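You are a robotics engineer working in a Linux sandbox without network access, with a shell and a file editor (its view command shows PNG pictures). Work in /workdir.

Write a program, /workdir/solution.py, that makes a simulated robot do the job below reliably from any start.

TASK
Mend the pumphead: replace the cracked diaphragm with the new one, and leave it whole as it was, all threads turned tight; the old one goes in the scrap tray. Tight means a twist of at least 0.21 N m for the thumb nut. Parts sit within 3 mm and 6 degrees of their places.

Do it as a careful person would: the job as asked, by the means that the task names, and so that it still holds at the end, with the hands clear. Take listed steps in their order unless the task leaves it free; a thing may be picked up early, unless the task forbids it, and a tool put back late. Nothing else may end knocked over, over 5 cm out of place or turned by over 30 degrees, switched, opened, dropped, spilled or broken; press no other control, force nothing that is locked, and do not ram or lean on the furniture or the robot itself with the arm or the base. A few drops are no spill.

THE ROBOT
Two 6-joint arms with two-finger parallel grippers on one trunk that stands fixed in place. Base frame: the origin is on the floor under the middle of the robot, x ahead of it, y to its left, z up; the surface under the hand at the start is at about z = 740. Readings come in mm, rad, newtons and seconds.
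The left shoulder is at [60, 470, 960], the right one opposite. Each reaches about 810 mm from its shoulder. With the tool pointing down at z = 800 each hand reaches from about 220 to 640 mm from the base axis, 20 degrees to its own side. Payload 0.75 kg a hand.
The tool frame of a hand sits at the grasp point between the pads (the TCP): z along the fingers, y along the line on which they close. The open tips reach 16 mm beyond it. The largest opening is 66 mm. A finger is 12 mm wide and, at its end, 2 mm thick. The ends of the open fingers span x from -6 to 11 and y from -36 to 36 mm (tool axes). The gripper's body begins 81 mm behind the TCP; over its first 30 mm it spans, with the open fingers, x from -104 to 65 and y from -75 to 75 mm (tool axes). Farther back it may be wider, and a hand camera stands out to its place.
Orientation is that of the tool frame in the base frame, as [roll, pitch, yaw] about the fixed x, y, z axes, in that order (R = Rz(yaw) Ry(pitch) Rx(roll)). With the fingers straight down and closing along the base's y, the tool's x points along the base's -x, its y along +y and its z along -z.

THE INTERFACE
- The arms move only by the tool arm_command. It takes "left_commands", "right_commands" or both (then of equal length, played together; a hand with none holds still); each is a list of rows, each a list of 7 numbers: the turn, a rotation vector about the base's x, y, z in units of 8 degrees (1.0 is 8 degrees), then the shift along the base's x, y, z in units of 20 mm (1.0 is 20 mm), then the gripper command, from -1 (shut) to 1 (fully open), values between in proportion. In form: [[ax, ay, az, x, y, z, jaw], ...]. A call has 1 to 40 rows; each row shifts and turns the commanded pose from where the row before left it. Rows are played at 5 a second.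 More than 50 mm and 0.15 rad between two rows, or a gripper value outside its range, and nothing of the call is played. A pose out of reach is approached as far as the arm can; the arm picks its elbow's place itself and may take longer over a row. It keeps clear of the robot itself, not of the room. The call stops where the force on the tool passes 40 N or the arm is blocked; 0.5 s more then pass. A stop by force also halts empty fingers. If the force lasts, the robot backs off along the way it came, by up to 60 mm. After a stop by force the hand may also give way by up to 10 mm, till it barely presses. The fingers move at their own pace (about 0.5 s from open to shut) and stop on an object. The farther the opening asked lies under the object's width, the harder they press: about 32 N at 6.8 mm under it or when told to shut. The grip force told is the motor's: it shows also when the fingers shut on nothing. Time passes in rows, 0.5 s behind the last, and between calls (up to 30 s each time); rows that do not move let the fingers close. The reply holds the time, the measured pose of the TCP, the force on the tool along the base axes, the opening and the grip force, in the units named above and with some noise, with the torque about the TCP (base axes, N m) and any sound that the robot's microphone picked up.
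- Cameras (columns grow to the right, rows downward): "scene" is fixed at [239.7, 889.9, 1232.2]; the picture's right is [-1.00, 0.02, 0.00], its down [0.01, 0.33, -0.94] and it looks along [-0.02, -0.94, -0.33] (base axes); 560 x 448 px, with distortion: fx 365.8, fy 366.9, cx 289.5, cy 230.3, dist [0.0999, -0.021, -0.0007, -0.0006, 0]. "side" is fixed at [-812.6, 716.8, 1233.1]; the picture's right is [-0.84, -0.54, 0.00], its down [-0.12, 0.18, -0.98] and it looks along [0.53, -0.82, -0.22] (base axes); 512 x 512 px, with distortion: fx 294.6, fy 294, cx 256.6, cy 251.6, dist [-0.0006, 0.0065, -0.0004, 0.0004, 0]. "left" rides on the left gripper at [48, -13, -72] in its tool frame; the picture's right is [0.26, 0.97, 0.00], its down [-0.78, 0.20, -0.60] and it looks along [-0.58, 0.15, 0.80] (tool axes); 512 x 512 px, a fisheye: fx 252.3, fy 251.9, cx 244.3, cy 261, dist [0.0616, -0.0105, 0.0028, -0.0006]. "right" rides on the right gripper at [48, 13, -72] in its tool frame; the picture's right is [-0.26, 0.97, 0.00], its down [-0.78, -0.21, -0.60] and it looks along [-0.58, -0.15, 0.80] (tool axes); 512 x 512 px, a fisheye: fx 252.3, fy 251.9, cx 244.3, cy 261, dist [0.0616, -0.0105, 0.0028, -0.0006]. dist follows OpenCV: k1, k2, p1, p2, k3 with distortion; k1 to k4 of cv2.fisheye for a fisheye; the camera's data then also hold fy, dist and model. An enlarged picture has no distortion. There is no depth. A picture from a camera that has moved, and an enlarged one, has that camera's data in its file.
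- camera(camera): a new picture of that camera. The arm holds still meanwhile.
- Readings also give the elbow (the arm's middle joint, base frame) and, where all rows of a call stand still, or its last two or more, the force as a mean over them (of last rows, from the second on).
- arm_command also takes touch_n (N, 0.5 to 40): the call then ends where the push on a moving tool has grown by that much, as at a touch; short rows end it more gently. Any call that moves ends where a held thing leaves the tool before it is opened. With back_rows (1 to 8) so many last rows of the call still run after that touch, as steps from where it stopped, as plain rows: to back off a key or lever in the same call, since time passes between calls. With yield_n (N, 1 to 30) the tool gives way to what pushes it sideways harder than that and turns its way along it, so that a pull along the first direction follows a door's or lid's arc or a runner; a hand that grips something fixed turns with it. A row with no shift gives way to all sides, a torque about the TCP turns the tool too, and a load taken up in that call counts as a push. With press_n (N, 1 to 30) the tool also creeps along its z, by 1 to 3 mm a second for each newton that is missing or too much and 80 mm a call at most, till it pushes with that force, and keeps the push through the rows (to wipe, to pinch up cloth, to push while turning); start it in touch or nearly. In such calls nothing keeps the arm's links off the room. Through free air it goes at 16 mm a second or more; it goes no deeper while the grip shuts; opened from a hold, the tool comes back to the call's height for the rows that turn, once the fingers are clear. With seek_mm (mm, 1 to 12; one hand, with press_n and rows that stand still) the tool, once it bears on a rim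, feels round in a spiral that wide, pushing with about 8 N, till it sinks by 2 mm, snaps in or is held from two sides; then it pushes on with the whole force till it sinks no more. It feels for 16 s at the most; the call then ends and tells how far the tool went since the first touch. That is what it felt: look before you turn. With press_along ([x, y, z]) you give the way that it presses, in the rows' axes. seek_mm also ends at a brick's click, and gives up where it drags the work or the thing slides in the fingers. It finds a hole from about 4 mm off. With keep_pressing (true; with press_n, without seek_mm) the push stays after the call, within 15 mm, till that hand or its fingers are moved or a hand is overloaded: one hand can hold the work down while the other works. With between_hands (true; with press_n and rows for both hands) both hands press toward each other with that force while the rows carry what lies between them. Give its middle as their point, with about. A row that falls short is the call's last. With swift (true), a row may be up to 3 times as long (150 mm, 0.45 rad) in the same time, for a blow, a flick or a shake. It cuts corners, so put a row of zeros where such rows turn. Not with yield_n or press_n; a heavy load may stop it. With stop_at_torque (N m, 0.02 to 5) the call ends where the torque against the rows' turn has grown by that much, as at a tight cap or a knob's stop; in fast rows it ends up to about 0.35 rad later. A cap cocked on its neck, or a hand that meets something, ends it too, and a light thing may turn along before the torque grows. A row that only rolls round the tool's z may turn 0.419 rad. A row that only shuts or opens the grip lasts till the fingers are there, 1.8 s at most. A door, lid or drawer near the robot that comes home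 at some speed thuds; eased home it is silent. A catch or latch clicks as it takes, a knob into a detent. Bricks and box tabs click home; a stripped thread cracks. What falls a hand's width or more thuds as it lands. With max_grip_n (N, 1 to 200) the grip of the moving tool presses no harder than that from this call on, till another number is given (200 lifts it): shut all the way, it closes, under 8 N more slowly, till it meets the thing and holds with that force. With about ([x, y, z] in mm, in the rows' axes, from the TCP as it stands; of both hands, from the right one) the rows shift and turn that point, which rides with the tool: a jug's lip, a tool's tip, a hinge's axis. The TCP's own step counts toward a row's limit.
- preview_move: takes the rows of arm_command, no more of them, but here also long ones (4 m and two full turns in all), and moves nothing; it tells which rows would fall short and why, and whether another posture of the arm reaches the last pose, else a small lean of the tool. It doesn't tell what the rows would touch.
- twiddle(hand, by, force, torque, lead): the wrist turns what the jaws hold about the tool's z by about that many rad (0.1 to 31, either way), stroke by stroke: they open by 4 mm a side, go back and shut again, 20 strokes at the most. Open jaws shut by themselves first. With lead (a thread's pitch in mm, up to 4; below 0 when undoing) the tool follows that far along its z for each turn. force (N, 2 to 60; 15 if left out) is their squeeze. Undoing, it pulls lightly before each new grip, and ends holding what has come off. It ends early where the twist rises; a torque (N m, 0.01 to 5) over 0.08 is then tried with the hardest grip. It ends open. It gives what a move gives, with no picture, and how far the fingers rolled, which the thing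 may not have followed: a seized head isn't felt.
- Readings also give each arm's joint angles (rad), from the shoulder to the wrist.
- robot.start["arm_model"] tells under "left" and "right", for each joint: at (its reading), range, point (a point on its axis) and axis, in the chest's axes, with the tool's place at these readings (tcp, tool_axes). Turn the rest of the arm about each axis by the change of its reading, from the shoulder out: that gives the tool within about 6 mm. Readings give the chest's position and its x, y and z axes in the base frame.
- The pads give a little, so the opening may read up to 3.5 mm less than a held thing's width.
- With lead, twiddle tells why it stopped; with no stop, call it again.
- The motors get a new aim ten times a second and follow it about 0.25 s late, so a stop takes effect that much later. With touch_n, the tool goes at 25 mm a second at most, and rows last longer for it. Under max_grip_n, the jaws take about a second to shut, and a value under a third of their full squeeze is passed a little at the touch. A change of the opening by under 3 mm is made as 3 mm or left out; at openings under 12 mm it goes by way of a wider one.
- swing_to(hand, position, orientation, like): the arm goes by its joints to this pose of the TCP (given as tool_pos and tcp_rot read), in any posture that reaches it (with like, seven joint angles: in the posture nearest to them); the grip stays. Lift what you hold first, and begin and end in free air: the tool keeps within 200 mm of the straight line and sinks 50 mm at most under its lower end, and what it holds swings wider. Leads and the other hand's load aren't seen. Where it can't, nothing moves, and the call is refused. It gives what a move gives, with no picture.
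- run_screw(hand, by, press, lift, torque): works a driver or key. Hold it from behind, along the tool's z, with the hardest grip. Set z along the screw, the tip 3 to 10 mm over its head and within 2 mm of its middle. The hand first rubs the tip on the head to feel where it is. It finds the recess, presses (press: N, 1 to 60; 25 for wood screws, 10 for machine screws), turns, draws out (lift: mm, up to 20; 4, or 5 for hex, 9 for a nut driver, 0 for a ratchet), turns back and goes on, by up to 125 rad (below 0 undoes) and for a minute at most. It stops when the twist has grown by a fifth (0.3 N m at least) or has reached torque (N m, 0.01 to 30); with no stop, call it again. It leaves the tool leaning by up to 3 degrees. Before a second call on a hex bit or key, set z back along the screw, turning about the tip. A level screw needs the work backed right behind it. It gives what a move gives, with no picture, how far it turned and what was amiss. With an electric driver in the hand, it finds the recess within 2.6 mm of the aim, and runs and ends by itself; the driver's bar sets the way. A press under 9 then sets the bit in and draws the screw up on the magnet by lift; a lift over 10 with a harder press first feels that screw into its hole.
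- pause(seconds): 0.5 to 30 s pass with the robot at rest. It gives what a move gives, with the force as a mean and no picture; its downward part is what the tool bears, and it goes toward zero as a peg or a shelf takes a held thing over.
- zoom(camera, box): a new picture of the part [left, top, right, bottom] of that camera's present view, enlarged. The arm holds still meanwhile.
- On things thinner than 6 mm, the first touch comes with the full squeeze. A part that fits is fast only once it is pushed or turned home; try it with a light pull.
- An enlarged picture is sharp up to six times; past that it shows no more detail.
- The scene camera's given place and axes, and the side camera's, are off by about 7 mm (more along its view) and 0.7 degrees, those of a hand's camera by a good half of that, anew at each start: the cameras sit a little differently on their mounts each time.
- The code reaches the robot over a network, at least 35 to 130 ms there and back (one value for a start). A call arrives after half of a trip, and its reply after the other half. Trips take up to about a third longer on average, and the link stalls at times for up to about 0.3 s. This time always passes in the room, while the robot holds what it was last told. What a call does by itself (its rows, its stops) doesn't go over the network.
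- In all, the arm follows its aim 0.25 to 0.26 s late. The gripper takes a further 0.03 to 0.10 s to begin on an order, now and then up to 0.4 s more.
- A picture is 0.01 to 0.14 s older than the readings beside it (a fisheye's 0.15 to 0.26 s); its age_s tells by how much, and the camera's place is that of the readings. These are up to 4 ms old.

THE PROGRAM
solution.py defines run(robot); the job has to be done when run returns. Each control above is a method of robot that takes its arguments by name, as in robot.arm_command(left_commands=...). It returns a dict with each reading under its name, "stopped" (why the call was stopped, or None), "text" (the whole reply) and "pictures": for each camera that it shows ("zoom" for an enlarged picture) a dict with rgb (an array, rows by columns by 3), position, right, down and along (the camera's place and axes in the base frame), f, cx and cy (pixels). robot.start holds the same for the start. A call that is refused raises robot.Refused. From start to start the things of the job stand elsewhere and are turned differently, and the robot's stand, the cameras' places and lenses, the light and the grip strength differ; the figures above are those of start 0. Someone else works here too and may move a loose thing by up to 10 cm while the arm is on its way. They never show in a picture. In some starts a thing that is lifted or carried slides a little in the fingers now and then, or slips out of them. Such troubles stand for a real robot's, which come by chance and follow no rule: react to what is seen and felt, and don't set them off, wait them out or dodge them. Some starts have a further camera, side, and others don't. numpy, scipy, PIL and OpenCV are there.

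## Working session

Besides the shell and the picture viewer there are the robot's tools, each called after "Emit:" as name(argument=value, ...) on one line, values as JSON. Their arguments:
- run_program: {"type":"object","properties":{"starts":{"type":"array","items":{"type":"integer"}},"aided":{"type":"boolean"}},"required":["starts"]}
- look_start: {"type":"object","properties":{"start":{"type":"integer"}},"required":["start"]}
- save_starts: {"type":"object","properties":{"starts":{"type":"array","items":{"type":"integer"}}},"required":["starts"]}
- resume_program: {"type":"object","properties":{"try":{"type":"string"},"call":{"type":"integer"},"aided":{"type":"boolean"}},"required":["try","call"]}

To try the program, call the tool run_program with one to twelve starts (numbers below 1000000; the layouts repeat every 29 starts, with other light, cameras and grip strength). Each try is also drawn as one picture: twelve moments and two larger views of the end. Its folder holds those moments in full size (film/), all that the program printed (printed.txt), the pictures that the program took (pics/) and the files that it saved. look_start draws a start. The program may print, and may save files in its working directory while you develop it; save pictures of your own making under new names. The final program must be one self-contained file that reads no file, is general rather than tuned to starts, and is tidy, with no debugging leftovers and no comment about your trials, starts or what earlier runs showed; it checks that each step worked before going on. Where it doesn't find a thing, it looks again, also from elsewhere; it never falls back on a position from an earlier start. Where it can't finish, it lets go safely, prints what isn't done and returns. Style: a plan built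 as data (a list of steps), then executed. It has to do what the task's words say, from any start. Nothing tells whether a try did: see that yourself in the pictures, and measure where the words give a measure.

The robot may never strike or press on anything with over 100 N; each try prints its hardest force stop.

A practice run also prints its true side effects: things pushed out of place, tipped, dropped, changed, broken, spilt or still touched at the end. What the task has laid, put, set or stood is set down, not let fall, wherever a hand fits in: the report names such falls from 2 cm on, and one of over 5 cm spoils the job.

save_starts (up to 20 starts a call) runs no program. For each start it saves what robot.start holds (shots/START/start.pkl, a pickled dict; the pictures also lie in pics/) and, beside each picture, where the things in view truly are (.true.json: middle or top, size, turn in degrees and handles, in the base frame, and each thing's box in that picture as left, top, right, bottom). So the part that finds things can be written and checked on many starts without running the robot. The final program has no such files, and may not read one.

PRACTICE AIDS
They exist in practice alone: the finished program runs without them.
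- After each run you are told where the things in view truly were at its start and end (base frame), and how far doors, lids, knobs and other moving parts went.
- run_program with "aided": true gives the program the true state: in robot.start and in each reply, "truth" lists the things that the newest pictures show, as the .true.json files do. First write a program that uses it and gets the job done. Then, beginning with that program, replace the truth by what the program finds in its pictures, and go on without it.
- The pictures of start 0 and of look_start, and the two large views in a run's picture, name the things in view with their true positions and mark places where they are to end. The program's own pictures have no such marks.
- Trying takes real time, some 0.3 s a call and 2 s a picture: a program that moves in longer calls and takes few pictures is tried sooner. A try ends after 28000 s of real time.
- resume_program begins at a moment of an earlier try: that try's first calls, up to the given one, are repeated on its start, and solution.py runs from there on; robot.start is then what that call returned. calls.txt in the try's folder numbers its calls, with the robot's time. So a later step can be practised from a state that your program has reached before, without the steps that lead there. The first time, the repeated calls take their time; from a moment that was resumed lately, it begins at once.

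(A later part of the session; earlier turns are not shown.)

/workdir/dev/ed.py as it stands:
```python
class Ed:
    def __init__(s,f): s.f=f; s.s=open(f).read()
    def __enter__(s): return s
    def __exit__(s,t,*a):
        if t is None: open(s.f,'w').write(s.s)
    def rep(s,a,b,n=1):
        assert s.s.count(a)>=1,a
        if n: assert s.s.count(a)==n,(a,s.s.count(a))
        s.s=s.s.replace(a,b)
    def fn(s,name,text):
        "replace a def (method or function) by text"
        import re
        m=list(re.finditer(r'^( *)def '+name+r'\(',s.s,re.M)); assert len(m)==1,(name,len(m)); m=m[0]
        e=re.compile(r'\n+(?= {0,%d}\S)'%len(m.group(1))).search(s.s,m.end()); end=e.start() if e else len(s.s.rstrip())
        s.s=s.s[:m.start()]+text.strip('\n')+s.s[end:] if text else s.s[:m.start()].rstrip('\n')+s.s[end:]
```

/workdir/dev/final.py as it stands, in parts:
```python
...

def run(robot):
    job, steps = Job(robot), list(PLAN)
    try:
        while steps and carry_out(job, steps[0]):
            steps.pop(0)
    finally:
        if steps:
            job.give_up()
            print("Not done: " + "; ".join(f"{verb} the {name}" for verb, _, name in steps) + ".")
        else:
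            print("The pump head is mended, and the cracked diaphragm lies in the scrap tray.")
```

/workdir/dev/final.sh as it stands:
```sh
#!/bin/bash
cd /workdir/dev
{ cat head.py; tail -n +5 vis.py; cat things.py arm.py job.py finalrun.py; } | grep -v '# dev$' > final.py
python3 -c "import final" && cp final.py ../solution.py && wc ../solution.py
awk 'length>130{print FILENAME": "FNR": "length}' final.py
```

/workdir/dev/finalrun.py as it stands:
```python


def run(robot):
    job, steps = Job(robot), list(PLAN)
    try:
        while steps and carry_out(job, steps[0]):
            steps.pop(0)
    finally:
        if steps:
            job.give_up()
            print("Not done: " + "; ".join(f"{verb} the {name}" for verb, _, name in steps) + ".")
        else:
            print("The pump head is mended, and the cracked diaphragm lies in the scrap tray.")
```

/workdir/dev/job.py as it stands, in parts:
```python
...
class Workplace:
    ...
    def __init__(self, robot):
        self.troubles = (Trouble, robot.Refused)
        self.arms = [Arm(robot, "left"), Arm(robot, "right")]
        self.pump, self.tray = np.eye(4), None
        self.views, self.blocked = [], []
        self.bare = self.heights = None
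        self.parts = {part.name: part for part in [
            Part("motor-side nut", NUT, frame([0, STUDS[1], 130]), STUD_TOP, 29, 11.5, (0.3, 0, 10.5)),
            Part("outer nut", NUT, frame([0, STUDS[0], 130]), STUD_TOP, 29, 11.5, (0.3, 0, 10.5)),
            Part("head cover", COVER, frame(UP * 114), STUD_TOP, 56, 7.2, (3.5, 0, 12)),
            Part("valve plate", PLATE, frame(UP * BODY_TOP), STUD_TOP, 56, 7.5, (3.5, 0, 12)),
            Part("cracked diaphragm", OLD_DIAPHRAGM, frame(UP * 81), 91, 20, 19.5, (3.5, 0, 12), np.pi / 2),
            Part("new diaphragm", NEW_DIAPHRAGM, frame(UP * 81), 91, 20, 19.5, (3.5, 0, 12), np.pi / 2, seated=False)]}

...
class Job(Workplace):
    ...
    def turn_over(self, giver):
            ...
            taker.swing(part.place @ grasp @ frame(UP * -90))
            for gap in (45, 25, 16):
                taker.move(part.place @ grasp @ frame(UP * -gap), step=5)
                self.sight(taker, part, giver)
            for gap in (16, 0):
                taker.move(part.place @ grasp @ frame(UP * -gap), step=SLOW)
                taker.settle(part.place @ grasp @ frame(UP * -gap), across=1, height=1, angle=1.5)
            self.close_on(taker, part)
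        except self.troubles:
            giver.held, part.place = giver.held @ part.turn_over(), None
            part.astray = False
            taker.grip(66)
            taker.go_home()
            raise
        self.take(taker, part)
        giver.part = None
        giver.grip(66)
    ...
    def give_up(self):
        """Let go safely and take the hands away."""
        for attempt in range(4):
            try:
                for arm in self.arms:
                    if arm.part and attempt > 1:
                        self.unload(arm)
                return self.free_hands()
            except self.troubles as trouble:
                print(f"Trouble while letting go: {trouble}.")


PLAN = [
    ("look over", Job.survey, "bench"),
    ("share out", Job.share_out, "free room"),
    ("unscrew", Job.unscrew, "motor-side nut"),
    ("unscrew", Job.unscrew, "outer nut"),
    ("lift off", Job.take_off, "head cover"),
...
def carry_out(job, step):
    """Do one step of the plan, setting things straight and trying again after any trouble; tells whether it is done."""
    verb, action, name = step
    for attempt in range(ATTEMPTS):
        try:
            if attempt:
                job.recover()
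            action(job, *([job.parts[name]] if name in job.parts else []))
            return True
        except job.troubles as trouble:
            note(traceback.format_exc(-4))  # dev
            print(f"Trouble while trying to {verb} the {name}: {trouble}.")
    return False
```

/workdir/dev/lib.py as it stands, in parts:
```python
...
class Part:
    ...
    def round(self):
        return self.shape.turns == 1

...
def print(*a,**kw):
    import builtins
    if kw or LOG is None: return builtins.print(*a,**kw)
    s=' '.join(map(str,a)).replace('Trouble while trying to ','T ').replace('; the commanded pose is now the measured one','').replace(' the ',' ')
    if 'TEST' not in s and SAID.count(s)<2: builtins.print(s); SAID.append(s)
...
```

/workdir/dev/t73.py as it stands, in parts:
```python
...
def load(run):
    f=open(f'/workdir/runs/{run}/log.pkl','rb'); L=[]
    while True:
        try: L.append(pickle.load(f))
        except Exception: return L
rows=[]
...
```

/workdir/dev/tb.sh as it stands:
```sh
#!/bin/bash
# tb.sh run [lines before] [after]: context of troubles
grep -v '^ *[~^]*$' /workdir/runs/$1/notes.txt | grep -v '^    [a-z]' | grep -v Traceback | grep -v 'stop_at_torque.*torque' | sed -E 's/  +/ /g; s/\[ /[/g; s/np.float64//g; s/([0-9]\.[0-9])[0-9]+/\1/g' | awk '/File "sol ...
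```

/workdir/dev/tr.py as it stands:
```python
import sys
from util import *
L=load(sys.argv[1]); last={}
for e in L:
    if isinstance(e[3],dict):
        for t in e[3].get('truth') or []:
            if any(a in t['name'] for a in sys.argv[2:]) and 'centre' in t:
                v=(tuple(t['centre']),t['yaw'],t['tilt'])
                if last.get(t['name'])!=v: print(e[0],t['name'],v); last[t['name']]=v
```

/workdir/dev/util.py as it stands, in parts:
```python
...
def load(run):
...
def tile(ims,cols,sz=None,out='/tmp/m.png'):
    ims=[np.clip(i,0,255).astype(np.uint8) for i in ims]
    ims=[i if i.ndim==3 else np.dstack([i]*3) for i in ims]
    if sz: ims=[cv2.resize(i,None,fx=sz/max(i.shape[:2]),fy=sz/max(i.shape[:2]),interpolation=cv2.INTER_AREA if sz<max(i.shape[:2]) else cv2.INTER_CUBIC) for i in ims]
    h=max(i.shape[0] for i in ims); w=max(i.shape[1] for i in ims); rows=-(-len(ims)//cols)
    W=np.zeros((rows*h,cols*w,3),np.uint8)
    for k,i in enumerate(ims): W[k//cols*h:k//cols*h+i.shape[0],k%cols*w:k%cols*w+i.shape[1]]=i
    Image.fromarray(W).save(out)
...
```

```bash
cd /workdir/dev; python3 tr.py 037_start67 cracked | tail -2; grep "in tray" ../runs/037_start67/notes.txt; W=170 ./tb.sh 037_start67 7 1 | head -70
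```

```text
414 cracked diaphragm ((444.0, -264.0, 757.0), -75.0, 1)
415 cracked diaphragm ((444.0, -264.0, 757.0), -75.0, 0)
1082 in tray [(np.float64(1.0), np.int64(139), np.True_)]
596 peck head cover 0 before [-0.3 -1.3 26.8] [-0.3 0.2 -0.1]
605 held head cover 0.8 0.9 130 at [0.2 -0.2 114.4] 0.7 true [0 0 122] y-90 t0
605 after 31 [0.3 1.2 0.1] [0.7, 0.0, -0.9]
609 sight head cover 0.9 127 [0.1 0.0 114.3] 0.0 true [0 0 122] y-90 t0
609 === STEP 10 screw on outer nut 1321 45
609 choose outer nut 0.1 ('left', 0, (0.0)) [11.7 249.2 1.3]
615 sight outer nut 0.0 0 [11.7 249.2 1.3] 0.4 true [-55 256 8] y-131 t0 [-118 -88 8] y-135 t0
TROUBLE fetch pick sight require :  the outer nut is not where it was
623 check pump 0.8 436 [0.6 0.6 -0.2 -0.3 0.0 0. ]
--
668 held outer nut 0.8 0.9 59 at [1.1 38.8 151.3] 6.0 true [0 40 160] y10 t5 [-118 -88 8] y-135 t0
669 over tip [-0.1 0.2 1.6]
672 held outer nut 0.5 0.8 50 [0.0 0.4 0.0 1.9 -0.0 0. ] at [1.1 37.2 141.9] 7.6 true [1 38 150] y8 t6 [-118 -88 8] y-135 t0
672 stand [0. -0. 0.] [1.1 -1.4 4.4] [-7.3, 7.6, -3.2]
676 held outer nut 0.9 0.9 54 at [-0.0 38.7 144.8] 7.2 true [-1 40 153] y8 t5 [-118 -88 8] y-135 t0
677 over tip [-1.1 -0.0 7.1]
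678 >> arm_command {} stopped in row 4 (left hand): the force on the tool passed its limit at 40 N (the readings are from after the stop); the commanded pose is now the m
TROUBLE move follow send play :  stopped in row 4 (left hand): the force on the to
681 spot outer nut left 3.6 False [-100. 90. 0. 0. 0. 0.]
--
722 held outer nut 0.9 0.9 62 at [0.7 41.1 158.6] 5.6 true [0 42 167] y-16 t5 [-118 -88 8] y-135 t0
725 held outer nut 0.8 0.9 60 at [-0.8 41.3 148.6] 5.0 true [-1 42 157] y-16 t4 [-118 -88 8] y-135 t0
726 over tip [-0.1 0.1 3.9]
729 held outer nut 0.0 0.8 52 [-0.0 3.7 -0.0 -11.2 0.0 -0. ] at [-0.3 39.7 138.6] 6.6 true [0 39 147] y-43 t7 [-118 -88 8] y-135 t0
729 stand [0. -0. 0.] [0.0 -1.2 1.1] [5.0, -5.9, 1.4]
731 ran 8.6 True 0.0
735 >> arm_command {} stopped in row 5 (left hand): the held thing left the tool; the commanded pose is now the measured one []
TROUBLE move follow send play :  stopped in row 5 (left hand): the held thing left
744 check pump 0.8 393 [-0.0 1.8 -0.7 -0.3 0.0 -0.0]
--
891 held motor-side nut 0.8 0.8 55 at [0.5 -36.2 151.7] 1.7 true [-1 40 138] y-170 t0 [0 -36 161] y-6 t0
892 over tip [-1.7 -0.5 4.3]
895 held motor-side nut 0.3 0.9 54 [0.0 1. 0.1 0.2 -0.0 -0. ] at [-0.4 -38.8 137.4 ] 1.1 true [-1 40 138] y-170 t0 [-1 -38 146] y-12 t0
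895 stand [0. -0. 0.] [-0.1 -1.6 -0.1 ] [-7.1, -6.8, -2.0]
899 held motor-side nut 0.8 0.9 56 at [-0.8 -37.7 147.9] 1.1 true [-1 40 138] y-170 t0 [-1 -37 156] y-12 t0
900 over tip [-0.7 0.2 7.2]
901 >> arm_command {} stopped in row 5 (right hand): the force on the tool passed its limit at 40 N (the readings are from after the stop); the commanded pose is now the 
TROUBLE move follow send play :  stopped in row 5 (right hand): the force on the t
904 spot motor-side nut right 8.8 False [-120. 0. 0. -0. -0. -90.0]
```

```bash
cd /workdir/dev; cat > t85.py <<'E'
from util import *
import sys
L=load(sys.argv[1]); side=sys.argv[2]; a,b=map(int,sys.argv[3:5])
for e in L:
    if a<=e[0]<=b and isinstance(e[3],dict) and e[1]!='camera':
        r=e[3]; c=np.array(e[2].get(side+'_commands',[[0]*7]))
        print(e[0],e[1][:5],len(c),np.round(c[:,3:6].sum(0)*20,1),r['time'],r[side+'_tool_pos'],r[side+'_contact_force'],r[side+'_grip_width'],r[side+'_finger_force'],[(t['centre'],t['tilt']) for t in r.get('truth',[]) if 'nut' in t['name'] and t['centre'][2]>880],(r['stopped'] or '')[:20])
E
python3 t85.py 037_start67 left 666 682;  python3 t85.py 037_start67 right 889 905; grep -l "passed its limit" ../runs/0[23]*/notes.txt
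```

```text
666 arm_c 4 [ 0.3  0.1 -4.3] 1148.8 [429.1, 13.8, 919.7] [3.1, -4.4, 1.1] 28.3 33.0 [([432.0, 10.0, 900.0], 5)] 
667 pause 1 [0 0 0] 1149.9 [429.1, 13.8, 919.7] [2.8, -4.1, 0.8] 28.3 32.5 [([432.0, 10.0, 900.0], 5)] 
669 arm_c 7 [ -2.    0.1 -19.4] 1152.2 [428.2, 13.5, 907.6] [1.8, -1.7, 1.1] 28.3 33.0 [([432.0, 9.0, 888.0], 6)] 
670 arm_c 5 [ 2.2 -0.9  5.5] 1153.8 [428.8, 13.0, 909.7] [-7.1, 7.4, -1.2] 28.3 33.2 [([432.0, 8.0, 890.0], 6)] 
671 pause 1 [0 0 0] 1154.9 [429.0, 12.8, 910.1] [-7.3, 7.6, -3.2] 28.3 33.3 [([433.0, 8.0, 890.0], 6)] 
673 arm_c 6 [-0.7  1.4 12.7] 1157.0 [427.2, 15.0, 914.8] [0.7, -3.5, -0.4] 28.3 33.3 [([431.0, 11.0, 895.0], 6)] 
674 arm_c 4 [-0.1  0.1  2. ] 1158.7 [427.8, 14.0, 916.0] [7.3, -8.0, 0.1] 28.3 32.7 [([431.0, 10.0, 896.0], 5)] 
675 pause 1 [0 0 0] 1159.8 [427.9, 14.2, 913.1] [8.9, -10.3, -0.1] 28.3 33.2 [([431.0, 10.0, 893.0], 5)] 
677 arm_c 3 [-0.3 -0.1  3.1] 1161.2 [426.9, 14.2, 913.0] [7.1, -8.5, -1.3] 28.3 32.5 [([430.0, 10.0, 893.0], 5)] 
678 arm_c 9 [  1.1  -0.6 -17.7] 1162.6 [427.6, 14.2, 906.1] [8.0, -8.8, 4.9] 28.3 33.4 [([431.0, 10.0, 886.0], 0)] stopped in row 4 (le
679 arm_c 15 [-0.8  1.2 31. ] 1166.3 [427.1, 14.6, 934.0] [-4.1, 4.5, -3.7] 28.3 32.7 [([431.0, 10.0, 914.0], 0)] 
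680 arm_c 6 [-2.5  3.2 59.5] 1168.2 [426.3, 16.4, 994.3] [3.5, -3.3, -0.4] 28.3 32.4 [([431.0, 9.0, 974.0], 8)] 
681 swing 1 [0 0 0] 1171.0 [330.1, 398.7, 1024.0] [5.4, -2.3, 1.4] 28.3 33.3 [([333.0, 405.0, 1009.0], 7)] 
682 arm_c 40 [-2.000e-01 -3.098e+02 -2.171e+02] 1181.2 [326.3, 96.0, 807.0] [-2.9, 4.1, 1.5] 28.3 33.7 [] 
889 arm_c 4 [ 0.3  0.2 -4.5] 1565.1 [431.9, -63.1, 913.3] [4.8, 4.8, -0.4] 29.0 32.9 [([432.0, -66.0, 901.0], 0)] 
890 pause 1 [0 0 0] 1566.2 [431.7, -63.2, 913.1] [4.3, 4.1, 0.1] 29.0 33.3 [([432.0, -66.0, 901.0], 0)] 
892 arm_c 7 [ -1.9  -1.3 -18.6] 1568.5 [429.4, -64.6, 903.2] [0.8, 0.6, 1.7] 29.0 33.1 [([430.0, -67.0, 891.0], 1)] 
893 arm_c 7 [2.3 1.7 3.5] 1570.5 [430.0, -66.0, 898.5] [-7.2, -7.0, -1.2] 28.8 33.5 [([431.0, -68.0, 886.0], 0)] 
894 pause 1 [0 0 0] 1571.7 [430.0, -65.9, 898.5] [-7.1, -6.8, -2.0] 28.8 33.0 [([431.0, -68.0, 886.0], 0)] 
896 arm_c 9 [-1.3 -0.6 12.7] 1574.3 [430.3, -64.3, 908.0] [6.3, 6.2, -0.5] 28.8 32.5 [([432.0, -67.0, 895.0], 0)] 
897 arm_c 3 [-0. -0.  2.] 1575.6 [429.5, -65.1, 908.9] [4.4, 3.7, -1.1] 28.8 32.9 [([431.0, -68.0, 896.0], 0)] 
898 pause 1 [0 0 0] 1576.7 [429.6, -64.7, 909.0] [5.4, 7.0, -0.1] 28.8 32.3 [([431.0, -67.0, 896.0], 0)] 
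900 arm_c 5 [-0.2  0.   2. ] 1578.5 [429.3, -64.2, 905.9] [9.1, 9.8, -0.1] 28.8 32.4 [([431.0, -67.0, 893.0], 1)] 
901 arm_c 9 [  0.9   0.6 -16.6] 1580.2 [429.7, -66.0, 899.4] [-3.9, -3.8, -3.6] 28.8 32.4 [([431.0, -68.0, 886.0], 0)] stopped in row 5 (ri
902 arm_c 15 [-0.7 -0.7 32.4] 1583.8 [430.6, -66.0, 930.7] [3.4, 3.7, 0.0] 28.8 33.2 [([432.0, -69.0, 917.0], 0)] 
903 arm_c 6 [-0.6 -1.7 60. ] 1585.7 [429.6, -66.7, 993.1] [-6.7, -8.1, -4.3] 28.8 33.1 [([431.0, -70.0, 979.0], 1)] 
904 swing 1 [0 0 0] 1588.6 [330.6, -399.8, 1024.5] [5.2, 1.7, 1.7] 28.3 32.6 [([330.0, -403.0, 1012.0], 4)] 
905 arm_c 40 [ -13.4  297.5 -222. ] 1599.0 [313.3, -107.8, 802.6] [-4.1, -5.0, 0.0] 28.3 32.9 [] 
../runs/020_start17/notes.txt
../runs/022_start5/notes.txt
../runs/023_start3/notes.txt
../runs/024_start9/notes.txt
../runs/027_start14/notes.txt
../runs/037_start67/notes.txt
```

```bash
cd /workdir/dev; cat > p16.py <<'E'
from ed import Ed
with Ed('job.py') as e:
    e.rep('''        self.troubles = (Trouble, robot.Refused)
''','')
    e.rep('except self.troubles:','except Exception:')
    e.rep('except self.troubles as trouble','except Exception as trouble')
    e.rep('except job.troubles as trouble','except Exception as trouble')
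open('finalrun.py','w').write('''

def run(robot):
    job = Job(robot)
    for done, step in enumerate(PLAN):
        if not carry_out(job, step):
            job.give_up()
            print("Not done: " + "; ".join(f"{verb} the {name}" for verb, _, name in PLAN[done:]) + ".")
            return
    print("The pump head is mended, and the cracked diaphragm lies in the scrap tray.")
''')
E
python3 p16.py; ./final.sh; python3 t84.py; grep -nE "note\(|keep\(|truth|TRUE|pickle|open\(|traceback" ../solution.py; cp final.py final_v1.py
```

```text
 1923 11965 98067 ../solution.py
unused arg edges eye
unused arg edges eye
unused def __post_init__
unused name BENCH
set()
Counter({100: 102, 110: 73, 120: 29})
```

Emit:
run_program(starts=[1002,2046,3121,4027,5043,6100,7011,8085,9077,10240])

```text
start 1002: the program ran to its end; ended at 1745 s after 980 calls; force stops 1, the hardest at 40 N; side effects: none; picture: runs/038_start1002/film.png
truly, at the start (base frame, mm): new diaphragm middle [324.0, 6.0, 752.0], turned 33.0 degrees; valve plate middle [432.0, -30.0, 844.0], turned -90.0 degrees; head cover middle [432.0, -30.0, 862.0], turned -90.0 degrees; thumb nut middle [432.0, 9.0, 878.0], turned -90.0 degrees; thumb nut middle [432.0, -69.0, 878.0], turned -90.0 degrees; scrap tray top [442.0, -265.0, 744.0], turned 90.0 degrees; spares block middle [432.0, 140.0, 748.0], turned -90.0 degrees; spare pump middle [432.0, -70.0, 810.0], turned -90.0 degrees; blue lead middle [359.0, 323.0, 743.0]; blue plug middle [453.0, 299.0, 746.0], turned 90.0 degrees; scrap tray middle [442.0, -265.0, 752.0], turned -90.0 degrees; blue plug middle [453.0, 346.0, 746.0], turned 90.0 degrees; leaflet middle [655.0, 25.0, 873.0], turned -80.0 degrees; blue plug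 middle [453.0, 394.0, 746.0], turned 90.0 degrees; blue lead middle [359.0, 418.0, 743.0]; cold pack middle [402.0, -440.0, 748.0], turned -95.0 degrees
truly, at the end (base frame, mm): valve plate middle [431.0, -29.0, 844.0], turned -89.0 degrees; head cover middle [431.0, -29.0, 862.0], turned -89.0 degrees; thumb nut middle [431.0, 10.0, 878.0], turned 10.0 degrees; thumb nut middle [432.0, -68.0, 878.0], turned 180.0 degrees; cracked diaphragm middle [444.0, -263.0, 756.0], turned -89.0 degrees; scrap tray top [442.0, -265.0, 744.0], turned 90.0 degrees; blue lead middle [359.0, 418.0, 743.0]; cold pack middle [402.0, -440.0, 748.0], turned -95.0 degrees; blue lead middle [359.0, 323.0, 743.0]; blue plug middle [453.0, 394.0, 746.0], turned 90.0 degrees; blue plug middle [453.0, 441.0, 746.0], turned 90.0 degrees; blue plug middle [453.0, 346.0, 746.0], turned 90.0 degrees; blue plug middle [453.0, 488.0, 746.0], turned 90.0 degrees; blue plug middle [453.0, 299.0, 746.0], turned 90.0 degrees; scrap tray middle [442.0, -265.0, 752.0], turned -90.0 degrees; sample case middle [512.0, -440.0, 749.0], turned -86.0 degrees
truly, parts that move: brown mailer left inner wall turns from 90 (shut) to 0 (open) degrees: 0 at the start, 0 to 0 on the way, 0 at the end; brown mailer left wall top turns from 90 (shut) to 0 (open) degrees: 0 at the start, 0 to 0 on the way, 0 at the end; brown mailer left front ear turns from 90 (shut) to 0 (open) degrees: -0 at the start, -0 to -0 on the way, -0 at the end; brown mailer left outer wall turns from 90 (shut) to 0 (open) degrees: -0 at the start, -0 to -0 on the way, -0 at the end; brown mailer left back ear turns from 90 (shut) to 0 (open) degrees: 0 at the start, 0 to 0 on the way, 0 at the end
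Trouble while trying to screw on the motor-side nut: the motor-side nut sits badly in the fingers.
Trouble while trying to screw on the motor-side nut: stopped in row 8 (right hand): the force on the tool passed its limit at 40 N (the readings are from after the stop); the commanded pose is now the measured one.
The pump head is mended, and the cracked diaphragm lies in the scrap tray.

start 2046: the program ran to its end; ended at 1489 s after 841 calls; force stops 0; side effects: none; picture: runs/038_start2046/film.png
truly, at the start (base frame, mm): new diaphragm middle [324.0, 6.0, 752.0], turned 33.0 degrees; valve plate middle [432.0, -30.0, 844.0], turned -90.0 degrees; head cover middle [432.0, -30.0, 862.0], turned -90.0 degrees; thumb nut middle [432.0, 9.0, 878.0], turned -90.0 degrees; thumb nut middle [432.0, -69.0, 878.0], turned -90.0 degrees; scrap tray top [442.0, -265.0, 744.0], turned 90.0 degrees; spares block middle [432.0, 140.0, 748.0], turned -90.0 degrees; spare pump middle [432.0, -70.0, 810.0], turned -90.0 degrees; blue lead middle [359.0, 323.0, 743.0]; blue plug middle [453.0, 299.0, 746.0], turned 90.0 degrees; scrap tray middle [442.0, -265.0, 752.0], turned -90.0 degrees; leaflet middle [655.0, 25.0, 873.0], turned -80.0 degrees; blue plug middle [453.0, 346.0, 746.0], turned 90.0 degrees; blue plug middle [453.0, 394.0, 746.0], turned 90.0 degrees; blue lead middle [359.0, 418.0, 743.0]; cold pack middle [402.0, -440.0, 748.0], turned -95.0 degrees
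truly, at the end (base frame, mm): new diaphragm middle [432.0, -29.0, 833.0], turned 137.0 degrees; valve plate middle [432.0, -30.0, 844.0], turned -90.0 degrees; head cover middle [432.0, -30.0, 862.0], turned -90.0 degrees; thumb nut middle [432.0, 9.0, 878.0], turned 37.0 degrees; thumb nut middle [432.0, -69.0, 878.0], turned -27.0 degrees; cracked diaphragm middle [445.0, -264.0, 756.0], turned -75.0 degrees; scrap tray top [442.0, -265.0, 744.0], turned 90.0 degrees; blue lead middle [359.0, 418.0, 743.0]; cold pack middle [402.0, -440.0, 748.0], turned -95.0 degrees; blue lead middle [359.0, 323.0, 743.0]; blue plug middle [453.0, 394.0, 746.0], turned 90.0 degrees; blue plug middle [453.0, 441.0, 746.0], turned 90.0 degrees; blue plug middle [453.0, 346.0, 746.0], turned 90.0 degrees; blue plug middle [453.0, 488.0, 746.0], turned 90.0 degrees; blue plug middle [453.0, 299.0, 746.0], turned 90.0 degrees; scrap tray middle [442.0, -265.0, 752.0], turned -90.0 degrees
truly, parts that move: brown mailer left inner wall turns from 90 (shut) to 0 (open) degrees: 0 at the start, 0 to 0 on the way, 0 at the end; brown mailer left wall top turns from 90 (shut) to 0 (open) degrees: 0 at the start, 0 to 0 on the way, 0 at the end; brown mailer left front ear turns from 90 (shut) to 0 (open) degrees: -0 at the start, -0 to -0 on the way, -0 at the end; brown mailer left outer wall turns from 90 (shut) to 0 (open) degrees: -0 at the start, -0 to -0 on the way, -0 at the end; brown mailer left back ear turns from 90 (shut) to 0 (open) degrees: 0 at the start, 0 to 0 on the way, 0 at the end
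Trouble while trying to screw on the outer nut: the outer nut is not where it was.
The pump head is mended, and the cracked diaphragm lies in the scrap tray.

start 3121: the program ran to its end; ended at 1329 s after 803 calls; force stops 0; side effects: none; picture: runs/038_start3121/film.png
truly, at the start (base frame, mm): new diaphragm middle [469.0, 307.0, 752.0], turned -13.0 degrees; valve plate middle [382.0, 70.0, 844.0], turned -90.0 degrees; head cover middle [382.0, 70.0, 862.0], turned -90.0 degrees; thumb nut middle [382.0, 109.0, 878.0], turned -90.0 degrees; thumb nut middle [382.0, 31.0, 878.0], turned -90.0 degrees; scrap tray top [392.0, -165.0, 744.0], turned 90.0 degrees; spares block middle [382.0, 240.0, 748.0], turned -90.0 degrees; blue plug middle [403.0, 400.0, 746.0], turned 90.0 degrees; spare pump middle [382.0, 30.0, 810.0], turned -90.0 degrees; blue lead middle [308.0, 423.0, 743.0]; blue plug middle [403.0, 446.0, 746.0], turned 90.0 degrees; blue plug middle [403.0, 495.0, 746.0], turned 90.0 degrees; scrap tray middle [392.0, -165.0, 752.0], turned -90.0 degrees; blue lead middle [308.0, 518.0, 743.0]; blue plug middle [403.0, 541.0, 746.0], turned 90.0 degrees; leaflet middle [702.0, 130.0, 873.0], turned -81.0 degrees
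truly, at the end (base frame, mm): valve plate middle [382.0, 71.0, 844.0], turned -90.0 degrees; head cover middle [382.0, 70.0, 862.0], turned -90.0 degrees; thumb nut middle [382.0, 109.0, 878.0], turned -35.0 degrees; thumb nut middle [382.0, 31.0, 878.0], turned -36.0 degrees; cracked diaphragm middle [394.0, -163.0, 756.0], turned -90.0 degrees; scrap tray top [392.0, -165.0, 744.0], turned 90.0 degrees; cold pack middle [352.0, -340.0, 748.0], turned -95.0 degrees; blue lead middle [308.0, 423.0, 743.0]; blue plug middle [403.0, 400.0, 746.0], turned 90.0 degrees; brown mailer left inner wall middle [370.0, -456.0, 741.0], turned to 0.0 degrees (shut 90.0, open 0.0); blue plug middle [403.0, 446.0, 746.0], turned 90.0 degrees; brown mailer left wall top middle [370.0, -490.0, 741.0], turned to 0.0 degrees (shut 90.0, open 0.0); blue plug middle [403.0, 495.0, 746.0], turned 90.0 degrees; blue lead middle [308.0, 518.0, 743.0]; sample case middle [462.0, -340.0, 749.0], turned -86.0 degrees; brown mailer left outer wall middle [370.0, -525.0, 741.0], turned to -0.0 degrees (shut 90.0, open 0.0)
truly, parts that move: brown mailer left inner wall turns from 90 (shut) to 0 (open) degrees: 0 at the start, 0 to 0 on the way, 0 at the end; brown mailer left wall top turns from 90 (shut) to 0 (open) degrees: 0 at the start, 0 to 0 on the way, 0 at the end; brown mailer left outer wall turns from 90 (shut) to 0 (open) degrees: -0 at the start, -0 to -0 on the way, -0 at the end; brown mailer left front ear turns from 90 (shut) to 0 (open) degrees: -0 at the start, -0 to -0 on the way, -0 at the end; brown mailer left back ear turns from 90 (shut) to 0 (open) degrees: 0 at the start, 0 to 0 on the way, 0 at the end; brown mailer front wall turns from 90 (shut) to 0 (open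) degrees: 0 at the start, 0 to 0 on the way, 0 at the end; brown mailer left lid wing turns from 90 (shut) to 0 (open) degrees: 0 at the start, 0 to 0 on the way, 0 at the end
The pump head is mended, and the cracked diaphragm lies in the scrap tray.

start 4027: the program ran to its end; ended at 1409 s after 825 calls; force stops 0; side effects: none; picture: runs/038_start4027/film.png
truly, at the start (base frame, mm): new diaphragm middle [447.0, 227.0, 752.0], turned -173.0 degrees; valve plate middle [382.0, 120.0, 844.0], turned -90.0 degrees; head cover middle [382.0, 120.0, 862.0], turned -90.0 degrees; thumb nut middle [382.0, 159.0, 878.0], turned -90.0 degrees; thumb nut middle [382.0, 81.0, 878.0], turned -90.0 degrees; scrap tray top [392.0, -115.0, 744.0], turned 90.0 degrees; spare pump middle [382.0, 80.0, 810.0], turned -90.0 degrees; scrap tray middle [392.0, -115.0, 752.0], turned -90.0 degrees; spares block middle [382.0, 290.0, 748.0], turned -90.0 degrees; cold pack middle [352.0, -290.0, 748.0], turned -95.0 degrees; leaflet middle [625.0, 137.0, 873.0], turned -97.0 degrees; sample case middle [462.0, -290.0, 749.0], turned -86.0 degrees; blue plug middle [403.0, 449.0, 746.0], turned 90.0 degrees; blue lead middle [309.0, 473.0, 743.0]; blue plug middle [403.0, 496.0, 746.0], turned 90.0 degrees
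truly, at the end (base frame, mm): new diaphragm middle [382.0, 120.0, 833.0], turned 157.0 degrees; valve plate middle [382.0, 119.0, 844.0], turned -90.0 degrees; head cover middle [382.0, 121.0, 862.0], turned -90.0 degrees; thumb nut middle [382.0, 159.0, 878.0], turned -23.0 degrees; thumb nut middle [382.0, 81.0, 878.0], turned 3.0 degrees; cracked diaphragm middle [395.0, -114.0, 756.0], turned -105.0 degrees; scrap tray top [392.0, -115.0, 744.0], turned 90.0 degrees; brown mailer left inner wall middle [369.0, -406.0, 741.0], turned to 0.0 degrees (shut 90.0, open 0.0); brown mailer left wall top middle [369.0, -440.0, 741.0], turned to 0.0 degrees (shut 90.0, open 0.0); blue plug middle [403.0, 449.0, 746.0], turned 90.0 degrees; blue lead middle [309.0, 473.0, 743.0]; brown mailer left outer wall middle [369.0, -475.0, 741.0], turned to -0.0 degrees (shut 90.0, open 0.0); cold pack middle [352.0, -290.0, 748.0], turned -95.0 degrees; brown mailer left front ear middle [280.0, -484.0, 741.0], turned to -0.0 degrees (shut 90.0, open 0.0); blue plug middle [403.0, 496.0, 746.0], turned 90.0 degrees; spares block middle [382.0, 290.0, 748.0], turned -90.0 degrees
truly, parts that move: brown mailer left inner wall turns from 90 (shut) to 0 (open) degrees: 0 at the start, 0 to 0 on the way, 0 at the end; brown mailer left wall top turns from 90 (shut) to 0 (open) degrees: 0 at the start, 0 to 0 on the way, 0 at the end; brown mailer left outer wall turns from 90 (shut) to 0 (open) degrees: -0 at the start, -0 to -0 on the way, -0 at the end; brown mailer left front ear turns from 90 (shut) to 0 (open) degrees: -0 at the start, -0 to -0 on the way, -0 at the end; brown mailer left back ear turns from 90 (shut) to 0 (open) degrees: 0 at the start, 0 to 0 on the way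, 0 at the end; brown mailer front wall turns from 90 (shut) to 0 (open) degrees: 0 at the start, 0 to 0 on the way, 0 at the end
The pump head is mended, and the cracked diaphragm lies in the scrap tray.

start 5043: the program ran to its end; ended at 1510 s after 887 calls; force stops 0; side effects: none; picture: runs/038_start5043/film.png
truly, at the start (base frame, mm): new diaphragm middle [419.0, 133.0, 752.0], turned 6.0 degrees; valve plate middle [432.0, -30.0, 844.0], turned -90.0 degrees; head cover middle [432.0, -30.0, 862.0], turned -90.0 degrees; thumb nut middle [432.0, 9.0, 878.0], turned -90.0 degrees; thumb nut middle [432.0, -69.0, 878.0], turned -90.0 degrees; scrap tray top [442.0, -265.0, 744.0], turned 90.0 degrees; spares block middle [446.0, 155.0, 748.0], turned -120.0 degrees; spare pump middle [432.0, -70.0, 810.0], turned -90.0 degrees; blue lead middle [359.0, 323.0, 743.0]; blue plug middle [453.0, 299.0, 746.0], turned 90.0 degrees; blue plug middle [453.0, 346.0, 746.0], turned 90.0 degrees; blue plug middle [453.0, 394.0, 746.0], turned 90.0 degrees; scrap tray middle [442.0, -265.0, 752.0], turned -90.0 degrees; blue lead middle [359.0, 418.0, 743.0]; blue plug middle [453.0, 441.0, 746.0], turned 90.0 degrees
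truly, at the end (base frame, mm): new diaphragm middle [432.0, -30.0, 833.0], turned -69.0 degrees; valve plate middle [432.0, -29.0, 844.0], turned -90.0 degrees; head cover middle [432.0, -30.0, 862.0], turned -89.0 degrees; thumb nut middle [432.0, 9.0, 878.0], turned -21.0 degrees; thumb nut middle [432.0, -69.0, 878.0], turned -10.0 degrees; cracked diaphragm middle [446.0, -264.0, 756.0], turned -75.0 degrees; scrap tray top [442.0, -265.0, 744.0], turned 90.0 degrees; blue lead middle [359.0, 418.0, 743.0]; cold pack middle [402.0, -440.0, 748.0], turned -95.0 degrees; blue lead middle [359.0, 323.0, 743.0]; blue plug middle [453.0, 394.0, 746.0], turned 90.0 degrees; blue plug middle [453.0, 441.0, 746.0], turned 90.0 degrees; blue plug middle [453.0, 346.0, 746.0], turned 90.0 degrees; blue plug middle [453.0, 488.0, 746.0], turned 90.0 degrees; blue plug middle [453.0, 299.0, 746.0], turned 90.0 degrees; scrap tray middle [442.0, -265.0, 752.0], turned -90.0 degrees
truly, parts that move: brown mailer left inner wall turns from 90 (shut) to 0 (open) degrees: 0 at the start, 0 to 0 on the way, 0 at the end; brown mailer left wall top turns from 90 (shut) to 0 (open) degrees: 0 at the start, 0 to 0 on the way, 0 at the end; brown mailer left front ear turns from 90 (shut) to 0 (open) degrees: -0 at the start, -0 to -0 on the way, -0 at the end; brown mailer left outer wall turns from 90 (shut) to 0 (open) degrees: -0 at the start, -0 to -0 on the way, -0 at the end
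The pump head is mended, and the cracked diaphragm lies in the scrap tray.

start 6100: the program ran to its end; ended at 1406 s after 817 calls; force stops 0; side effects: none; picture: runs/038_start6100/film.png
truly, at the start (base frame, mm): new diaphragm middle [286.0, 183.0, 752.0], turned -173.0 degrees; valve plate middle [382.0, 120.0, 844.0], turned -90.0 degrees; head cover middle [382.0, 120.0, 862.0], turned -90.0 degrees; thumb nut middle [382.0, 159.0, 878.0], turned -90.0 degrees; thumb nut middle [382.0, 81.0, 878.0], turned -90.0 degrees; scrap tray top [392.0, -115.0, 744.0], turned 90.0 degrees; scrap tray middle [392.0, -115.0, 752.0], turned -90.0 degrees; spare pump middle [382.0, 80.0, 810.0], turned -90.0 degrees; cold pack middle [352.0, -290.0, 748.0], turned -95.0 degrees; sample case middle [462.0, -290.0, 749.0], turned -86.0 degrees; spares block middle [382.0, 290.0, 748.0], turned -90.0 degrees; brown mailer left inner wall middle [370.0, -406.0, 741.0], turned to 0.0 degrees (shut 90.0, open 0.0)
truly, at the end (base frame, mm): new diaphragm middle [382.0, 120.0, 833.0], turned 57.0 degrees; valve plate middle [382.0, 120.0, 844.0], turned -90.0 degrees; head cover middle [382.0, 120.0, 862.0], turned -90.0 degrees; thumb nut middle [382.0, 159.0, 878.0], turned -25.0 degrees; thumb nut middle [382.0, 81.0, 878.0], turned -24.0 degrees; cracked diaphragm middle [394.0, -113.0, 756.0], turned -105.0 degrees; scrap tray top [392.0, -115.0, 744.0], turned 90.0 degrees; brown mailer left inner wall middle [370.0, -406.0, 741.0], turned to 0.0 degrees (shut 90.0, open 0.0); brown mailer left wall top middle [370.0, -440.0, 741.0], turned to 0.0 degrees (shut 90.0, open 0.0); blue plug middle [403.0, 450.0, 746.0], turned 90.0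 degrees; blue lead middle [308.0, 473.0, 743.0]; brown mailer left outer wall middle [370.0, -475.0, 741.0], turned to -0.0 degrees (shut 90.0, open 0.0); cold pack middle [352.0, -290.0, 748.0], turned -95.0 degrees; brown mailer left front ear middle [281.0, -484.0, 741.0], turned to -0.0 degrees (shut 90.0, open 0.0); spares block middle [382.0, 290.0, 748.0], turned -90.0 degrees; blue plug middle [403.0, 496.0, 746.0], turned 90.0 degrees
truly, parts that move: brown mailer left inner wall turns from 90 (shut) to 0 (open) degrees: 0 at the start, 0 to 0 on the way, 0 at the end; brown mailer left wall top turns from 90 (shut) to 0 (open) degrees: 0 at the start, 0 to 0 on the way, 0 at the end; brown mailer left outer wall turns from 90 (shut) to 0 (open) degrees: -0 at the start, -0 to -0 on the way, -0 at the end; brown mailer left front ear turns from 90 (shut) to 0 (open) degrees: -0 at the start, -0 to -0 on the way, -0 at the end; brown mailer left back ear turns from 90 (shut) to 0 (open) degrees: 0 at the start, 0 to 0 on the way, 0 at the end; brown mailer front wall turns from 90 (shut) to 0 (open) degrees: 0 at the start, 0 to 0 on the way, 0 at the end
Trouble while trying to put in the new diaphragm: the new diaphragm is not where it was.
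The pump head is mended, and the cracked diaphragm lies in the scrap tray.

start 7011: the program ran to its end; ended at 1744 s after 1017 calls; force stops 0; side effects: none; picture: runs/038_start7011/film.png
truly, at the start (base frame, mm): new diaphragm middle [371.0, -14.0, 752.0], turned -121.0 degrees; valve plate middle [482.0, -80.0, 844.0], turned -90.0 degrees; head cover middle [482.0, -80.0, 862.0], turned -90.0 degrees; thumb nut middle [482.0, -41.0, 878.0], turned -90.0 degrees; thumb nut middle [482.0, -119.0, 878.0], turned -90.0 degrees; scrap tray top [492.0, -315.0, 744.0], turned 90.0 degrees; spare pump middle [482.0, -120.0, 810.0], turned -90.0 degrees; spares block middle [482.0, 90.0, 748.0], turned -90.0 degrees; blue lead middle [409.0, 273.0, 743.0]; scrap tray middle [492.0, -315.0, 752.0], turned -90.0 degrees; blue plug middle [503.0, 249.0, 746.0], turned 90.0 degrees
truly, at the end (base frame, mm): new diaphragm middle [482.0, -80.0, 833.0], turned 44.0 degrees; valve plate middle [482.0, -81.0, 844.0], turned -90.0 degrees; head cover middle [482.0, -80.0, 862.0], turned -90.0 degrees; thumb nut middle [482.0, -41.0, 878.0], turned -172.0 degrees; thumb nut middle [482.0, -119.0, 878.0], turned -69.0 degrees; cracked diaphragm middle [494.0, -313.0, 756.0], turned 90.0 degrees; scrap tray top [492.0, -315.0, 744.0], turned 90.0 degrees; cold pack middle [452.0, -490.0, 748.0], turned -95.0 degrees; blue lead middle [409.0, 273.0, 743.0]; scrap tray middle [492.0, -315.0, 752.0], turned -90.0 degrees; blue plug middle [503.0, 296.0, 746.0], turned 90.0 degrees; blue plug middle [503.0, 249.0, 746.0], turned 90.0 degrees; sample case middle [562.0, -490.0, 749.0], turned -86.0 degrees; brown mailer left inner wall middle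 [469.0, -606.0, 741.0], turned to 0.0 degrees (shut 90.0, open 0.0); brown mailer left wall top middle [469.0, -640.0, 741.0], turned to 0.0 degrees (shut 90.0, open 0.0); spare pump middle [482.0, -120.0, 810.0], turned -90.0 degrees
truly, parts that move: brown mailer left inner wall turns from 90 (shut) to 0 (open) degrees: 0 at the start, 0 to 0 on the way, 0 at the end; brown mailer left wall top turns from 90 (shut) to 0 (open) degrees: 0 at the start, 0 to 0 on the way, 0 at the end; brown mailer left back ear turns from 90 (shut) to 0 (open) degrees: 0 at the start, 0 to 0 on the way, 0 at the end; brown mailer left lid wing turns from 90 (shut) to 0 (open) degrees: 0 at the start, 0 to 0 on the way, 0 at the end; brown mailer left outer wall turns from 90 (shut) to 0 (open) degrees: -0 at the start, -0 to -0 on the way, -0 at the end; brown mailer left front ear turns from 90 (shut) to 0 (open) degrees: -0 at the start, -0 to -0 on the way, -0 at the end
Trouble while trying to lift off the valve plate: stopped in row 6 (right hand): the held thing left the tool; the commanded pose is now the measured one.
Trouble while trying to screw on the outer nut: the outer nut sits badly in the fingers.
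Trouble while trying to screw on the outer nut: the outer nut sits badly in the fingers.
Trouble while trying to screw on the outer nut: the outer nut sits badly in the fingers.
The pump head is mended, and the cracked diaphragm lies in the scrap tray.

start 8085: the program ran to its end; ended at 1494 s after 843 calls; force stops 0; side effects: none; picture: runs/038_start8085/film.png
truly, at the start (base frame, mm): new diaphragm middle [318.0, 309.0, 752.0], turned -92.0 degrees; valve plate middle [382.0, 70.0, 844.0], turned -90.0 degrees; head cover middle [382.0, 70.0, 862.0], turned -90.0 degrees; thumb nut middle [382.0, 109.0, 878.0], turned -90.0 degrees; thumb nut middle [382.0, 31.0, 878.0], turned -90.0 degrees; scrap tray top [392.0, -165.0, 744.0], turned 90.0 degrees; spare pump middle [382.0, 30.0, 810.0], turned -90.0 degrees; spares block middle [382.0, 240.0, 748.0], turned -90.0 degrees; scrap tray middle [392.0, -165.0, 752.0], turned -90.0 degrees; blue plug middle [403.0, 399.0, 746.0], turned 90.0 degrees; blue lead middle [309.0, 423.0, 743.0]; blue plug middle [403.0, 446.0, 746.0], turned 90.0 degrees; blue plug middle [403.0, 494.0, 746.0], turned 90.0 degrees; cold pack middle [352.0, -340.0, 748.0], turned -95.0 degrees; blue lead middle [309.0, 518.0, 743.0]; sample case middle [462.0, -340.0, 749.0], turned -86.0 degrees
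truly, at the end (base frame, mm): new diaphragm middle [383.0, 70.0, 833.0], turned 99.0 degrees; valve plate middle [382.0, 70.0, 844.0], turned -90.0 degrees; head cover middle [383.0, 70.0, 862.0], turned -90.0 degrees; thumb nut middle [382.0, 109.0, 878.0], turned -7.0 degrees; thumb nut middle [382.0, 31.0, 878.0], turned -19.0 degrees; cracked diaphragm middle [393.0, -165.0, 756.0], turned -84.0 degrees; scrap tray top [392.0, -165.0, 744.0], turned 90.0 degrees; blue lead middle [309.0, 423.0, 743.0]; cold pack middle [352.0, -340.0, 748.0], turned -95.0 degrees; blue plug middle [403.0, 399.0, 746.0], turned 90.0 degrees; blue plug middle [403.0, 446.0, 746.0], turned 90.0 degrees; brown mailer left inner wall middle [369.0, -456.0, 741.0], turned to 0.0 degrees (shut 90.0, open 0.0); brown mailer left wall top middle [369.0, -490.0, 741.0], turned to 0.0 degrees (shut 90.0, open 0.0); blue plug middle [403.0, 494.0, 746.0], turned 90.0 degrees; blue lead middle [309.0, 518.0, 743.0]; sample case middle [462.0, -340.0, 749.0], turned -86.0 degrees
truly, parts that move: brown mailer left inner wall turns from 90 (shut) to 0 (open) degrees: 0 at the start, 0 to 0 on the way, 0 at the end; brown mailer left wall top turns from 90 (shut) to 0 (open) degrees: 0 at the start, 0 to 0 on the way, 0 at the end; brown mailer left outer wall turns from 90 (shut) to 0 (open) degrees: -0 at the start, -0 to -0 on the way, -0 at the end; brown mailer left front ear turns from 90 (shut) to 0 (open) degrees: -0 at the start, -0 to -0 on the way, -0 at the end; brown mailer left back ear turns from 90 (shut) to 0 (open) degrees: 0 at the start, 0 to 0 on the way, 0 at the end
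Trouble while trying to lift off the head cover: stopped in row 13 (left hand): the held thing left the tool; the commanded pose is now the measured one.
Trouble while trying to put back the valve plate: the valve plate is not where it was.
The pump head is mended, and the cracked diaphragm lies in the scrap tray.

start 9077: the program ran to its end; ended at 1441 s after 868 calls; force stops 0; side effects: none; picture: runs/038_start9077/film.png
truly, at the start (base frame, mm): new diaphragm middle [480.0, 184.0, 752.0], turned -29.0 degrees; valve plate middle [482.0, -80.0, 844.0], turned -90.0 degrees; head cover middle [482.0, -80.0, 862.0], turned -90.0 degrees; thumb nut middle [482.0, -41.0, 878.0], turned -90.0 degrees; thumb nut middle [482.0, -119.0, 878.0], turned -90.0 degrees; scrap tray top [492.0, -315.0, 744.0], turned 90.0 degrees; spares block middle [482.0, 90.0, 748.0], turned -90.0 degrees; blue lead middle [408.0, 273.0, 743.0]; spare pump middle [482.0, -120.0, 810.0], turned -90.0 degrees; blue plug middle [503.0, 250.0, 746.0], turned 90.0 degrees; blue plug middle [503.0, 296.0, 746.0], turned 90.0 degrees; scrap tray middle [492.0, -315.0, 752.0], turned -90.0 degrees; blue lead middle [408.0, 368.0, 743.0]
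truly, at the end (base frame, mm): new diaphragm middle [482.0, -79.0, 833.0], turned -104.0 degrees; valve plate middle [482.0, -79.0, 844.0], turned -90.0 degrees; head cover middle [482.0, -80.0, 862.0], turned -90.0 degrees; thumb nut middle [482.0, -41.0, 878.0], turned 31.0 degrees; thumb nut middle [482.0, -119.0, 878.0], turned -7.0 degrees; cracked diaphragm middle [496.0, -315.0, 756.0], turned -90.0 degrees; scrap tray top [492.0, -315.0, 744.0], turned 90.0 degrees; blue lead middle [408.0, 368.0, 743.0]; cold pack middle [452.0, -490.0, 748.0], turned -95.0 degrees; blue lead middle [408.0, 273.0, 743.0]; blue plug middle [503.0, 391.0, 746.0], turned 90.0 degrees; blue plug middle [503.0, 438.0, 746.0], turned 90.0 degrees; scrap tray middle [492.0, -315.0, 752.0], turned -90.0 degrees; blue plug middle [503.0, 345.0, 746.0], turned 90.0 degrees; blue plug middle [503.0, 296.0, 746.0], turned 90.0 degrees; blue plug middle [503.0, 250.0, 746.0], turned 90.0 degrees
truly, parts that move: brown mailer left inner wall turns from 90 (shut) to 0 (open) degrees: 0 at the start, 0 to 0 on the way, 0 at the end; brown mailer left wall top turns from 90 (shut) to 0 (open) degrees: 0 at the start, 0 to 0 on the way, 0 at the end; brown mailer left front ear turns from 90 (shut) to 0 (open) degrees: -0 at the start, -0 to -0 on the way, -0 at the end; brown mailer left back ear turns from 90 (shut) to 0 (open) degrees: 0 at the start, 0 to 0 on the way, 0 at the end; brown mailer left lid wing turns from 90 (shut) to 0 (open) degrees: 0 at the start, 0 to 0 on the way, 0 at the end
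The pump head is mended, and the cracked diaphragm lies in the scrap tray.

start 10240: the program ran to its end; ended at 1319 s after 795 calls; force stops 0; side effects: none; picture: runs/038_start10240/film.png
truly, at the start (base frame, mm): new diaphragm middle [329.0, 175.0, 753.0], turned -49.0 degrees; valve plate middle [432.0, 70.0, 844.0], turned -90.0 degrees; head cover middle [432.0, 70.0, 862.0], turned -90.0 degrees; thumb nut middle [432.0, 109.0, 878.0], turned -90.0 degrees; thumb nut middle [432.0, 31.0, 878.0], turned -90.0 degrees; scrap tray top [442.0, -165.0, 744.0], turned 90.0 degrees; spares block middle [408.0, 190.0, 748.0], turned -80.0 degrees; spare pump middle [432.0, 30.0, 810.0], turned -90.0 degrees; scrap tray middle [442.0, -165.0, 752.0], turned -90.0 degrees; blue plug middle [453.0, 399.0, 746.0], turned 90.0 degrees; blue lead middle [359.0, 423.0, 743.0]; blue plug middle [453.0, 446.0, 746.0], turned 90.0 degrees; blue plug middle [453.0, 494.0, 746.0], turned 90.0 degrees; cold pack middle [402.0, -340.0, 748.0], turned -95.0 degrees; blue lead middle [359.0, 518.0, 743.0]; blue plug middle [453.0, 541.0, 746.0], turned 90.0 degrees
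truly, at the end (base frame, mm): new diaphragm middle [432.0, 70.0, 833.0], turned -138.0 degrees; valve plate middle [432.0, 70.0, 844.0], turned -90.0 degrees; head cover middle [433.0, 70.0, 862.0], turned -90.0 degrees; thumb nut middle [432.0, 109.0, 878.0], turned -15.0 degrees; thumb nut middle [432.0, 31.0, 878.0], turned -7.0 degrees; cracked diaphragm middle [444.0, -164.0, 756.0], turned -105.0 degrees; scrap tray top [442.0, -165.0, 744.0], turned 90.0 degrees; blue lead middle [359.0, 423.0, 743.0]; cold pack middle [402.0, -340.0, 748.0], turned -95.0 degrees; blue plug middle [453.0, 399.0, 746.0], turned 90.0 degrees; brown mailer left inner wall middle [419.0, -456.0, 741.0], turned to 0.0 degrees (shut 90.0, open 0.0); blue lead middle [359.0, 518.0, 743.0]; blue plug middle [453.0, 446.0, 746.0], turned 90.0 degrees; brown mailer left wall top middle [419.0, -490.0, 741.0], turned to 0.0 degrees (shut 90.0, open 0.0); brown mailer left front ear middle [330.0, -534.0, 741.0], turned to -0.0 degrees (shut 90.0, open 0.0); blue plug middle [453.0, 494.0, 746.0], turned 90.0 degrees
truly, parts that move: brown mailer left inner wall turns from 90 (shut) to 0 (open) degrees: 0 at the start, 0 to 0 on the way, 0 at the end; brown mailer left wall top turns from 90 (shut) to 0 (open) degrees: 0 at the start, 0 to 0 on the way, 0 at the end; brown mailer left front ear turns from 90 (shut) to 0 (open) degrees: -0 at the start, -0 to -0 on the way, -0 at the end; brown mailer left outer wall turns from 90 (shut) to 0 (open) degrees: -0 at the start, -0 to -0 on the way, -0 at the end; brown mailer left back ear turns from 90 (shut) to 0 (open) degrees: 0 at the start, 0 to 0 on the way, 0 at the end
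The pump head is mended, and the cracked diaphragm lies in the scrap tray.
```

```bash
cd /workdir/runs; ls 038_start1002; ls 038_start1002/pics | wc -l; ls 038_start1002/pics | sed -n '1,3p;100,103p'; tail -32 038_start1002/calls.txt | cut -c1-200 | head -12
```

```text
calls.txt
film
film.png
pics
printed.txt
solution.py
392
000_left.json
000_left.png
000_right.json
181_right.png
186_right.json
186_right.png
189_right.json
949 1696.4 s camera
950 1698.0 s arm_command
951 1698.8 s arm_command
952 1699.7 s arm_command
953 1700.6 s arm_command
954 1701.4 s arm_command
955 1702.3 s arm_command
956 1703.4 s arm_command
957 1704.2 s arm_command
958 1705.7 s arm_command
959 1708.0 s arm_command
960 1709.2 s pause
```

```bash
cd /workdir/dev; cat > t86.py <<'E'
import glob,sys
from util import *
ims=[]
for run,a,b in (('038_start1002',440,500),('038_start3121',430,490)):
    fs=sorted(f for f in glob.glob(f'/workdir/runs/{run}/pics/*.png') if a<=int(f.split('/')[-1].split('_')[0])<=b)
    for f in (fs+[None]*12)[:12]:
        if f is None: ims.append(np.zeros((300,300,3))); continue
        im=np.array(Image.open(f).convert('RGB'))[100:400,110:410].copy(); cv2.putText(im,run[9:]+' '+f.split('/')[-1][:3],(3,18),0,.6,(255,0,0),2); ims.append(im)
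tile(ims,6,240)
E
python3 t86.py
```

```text
(no output)
```

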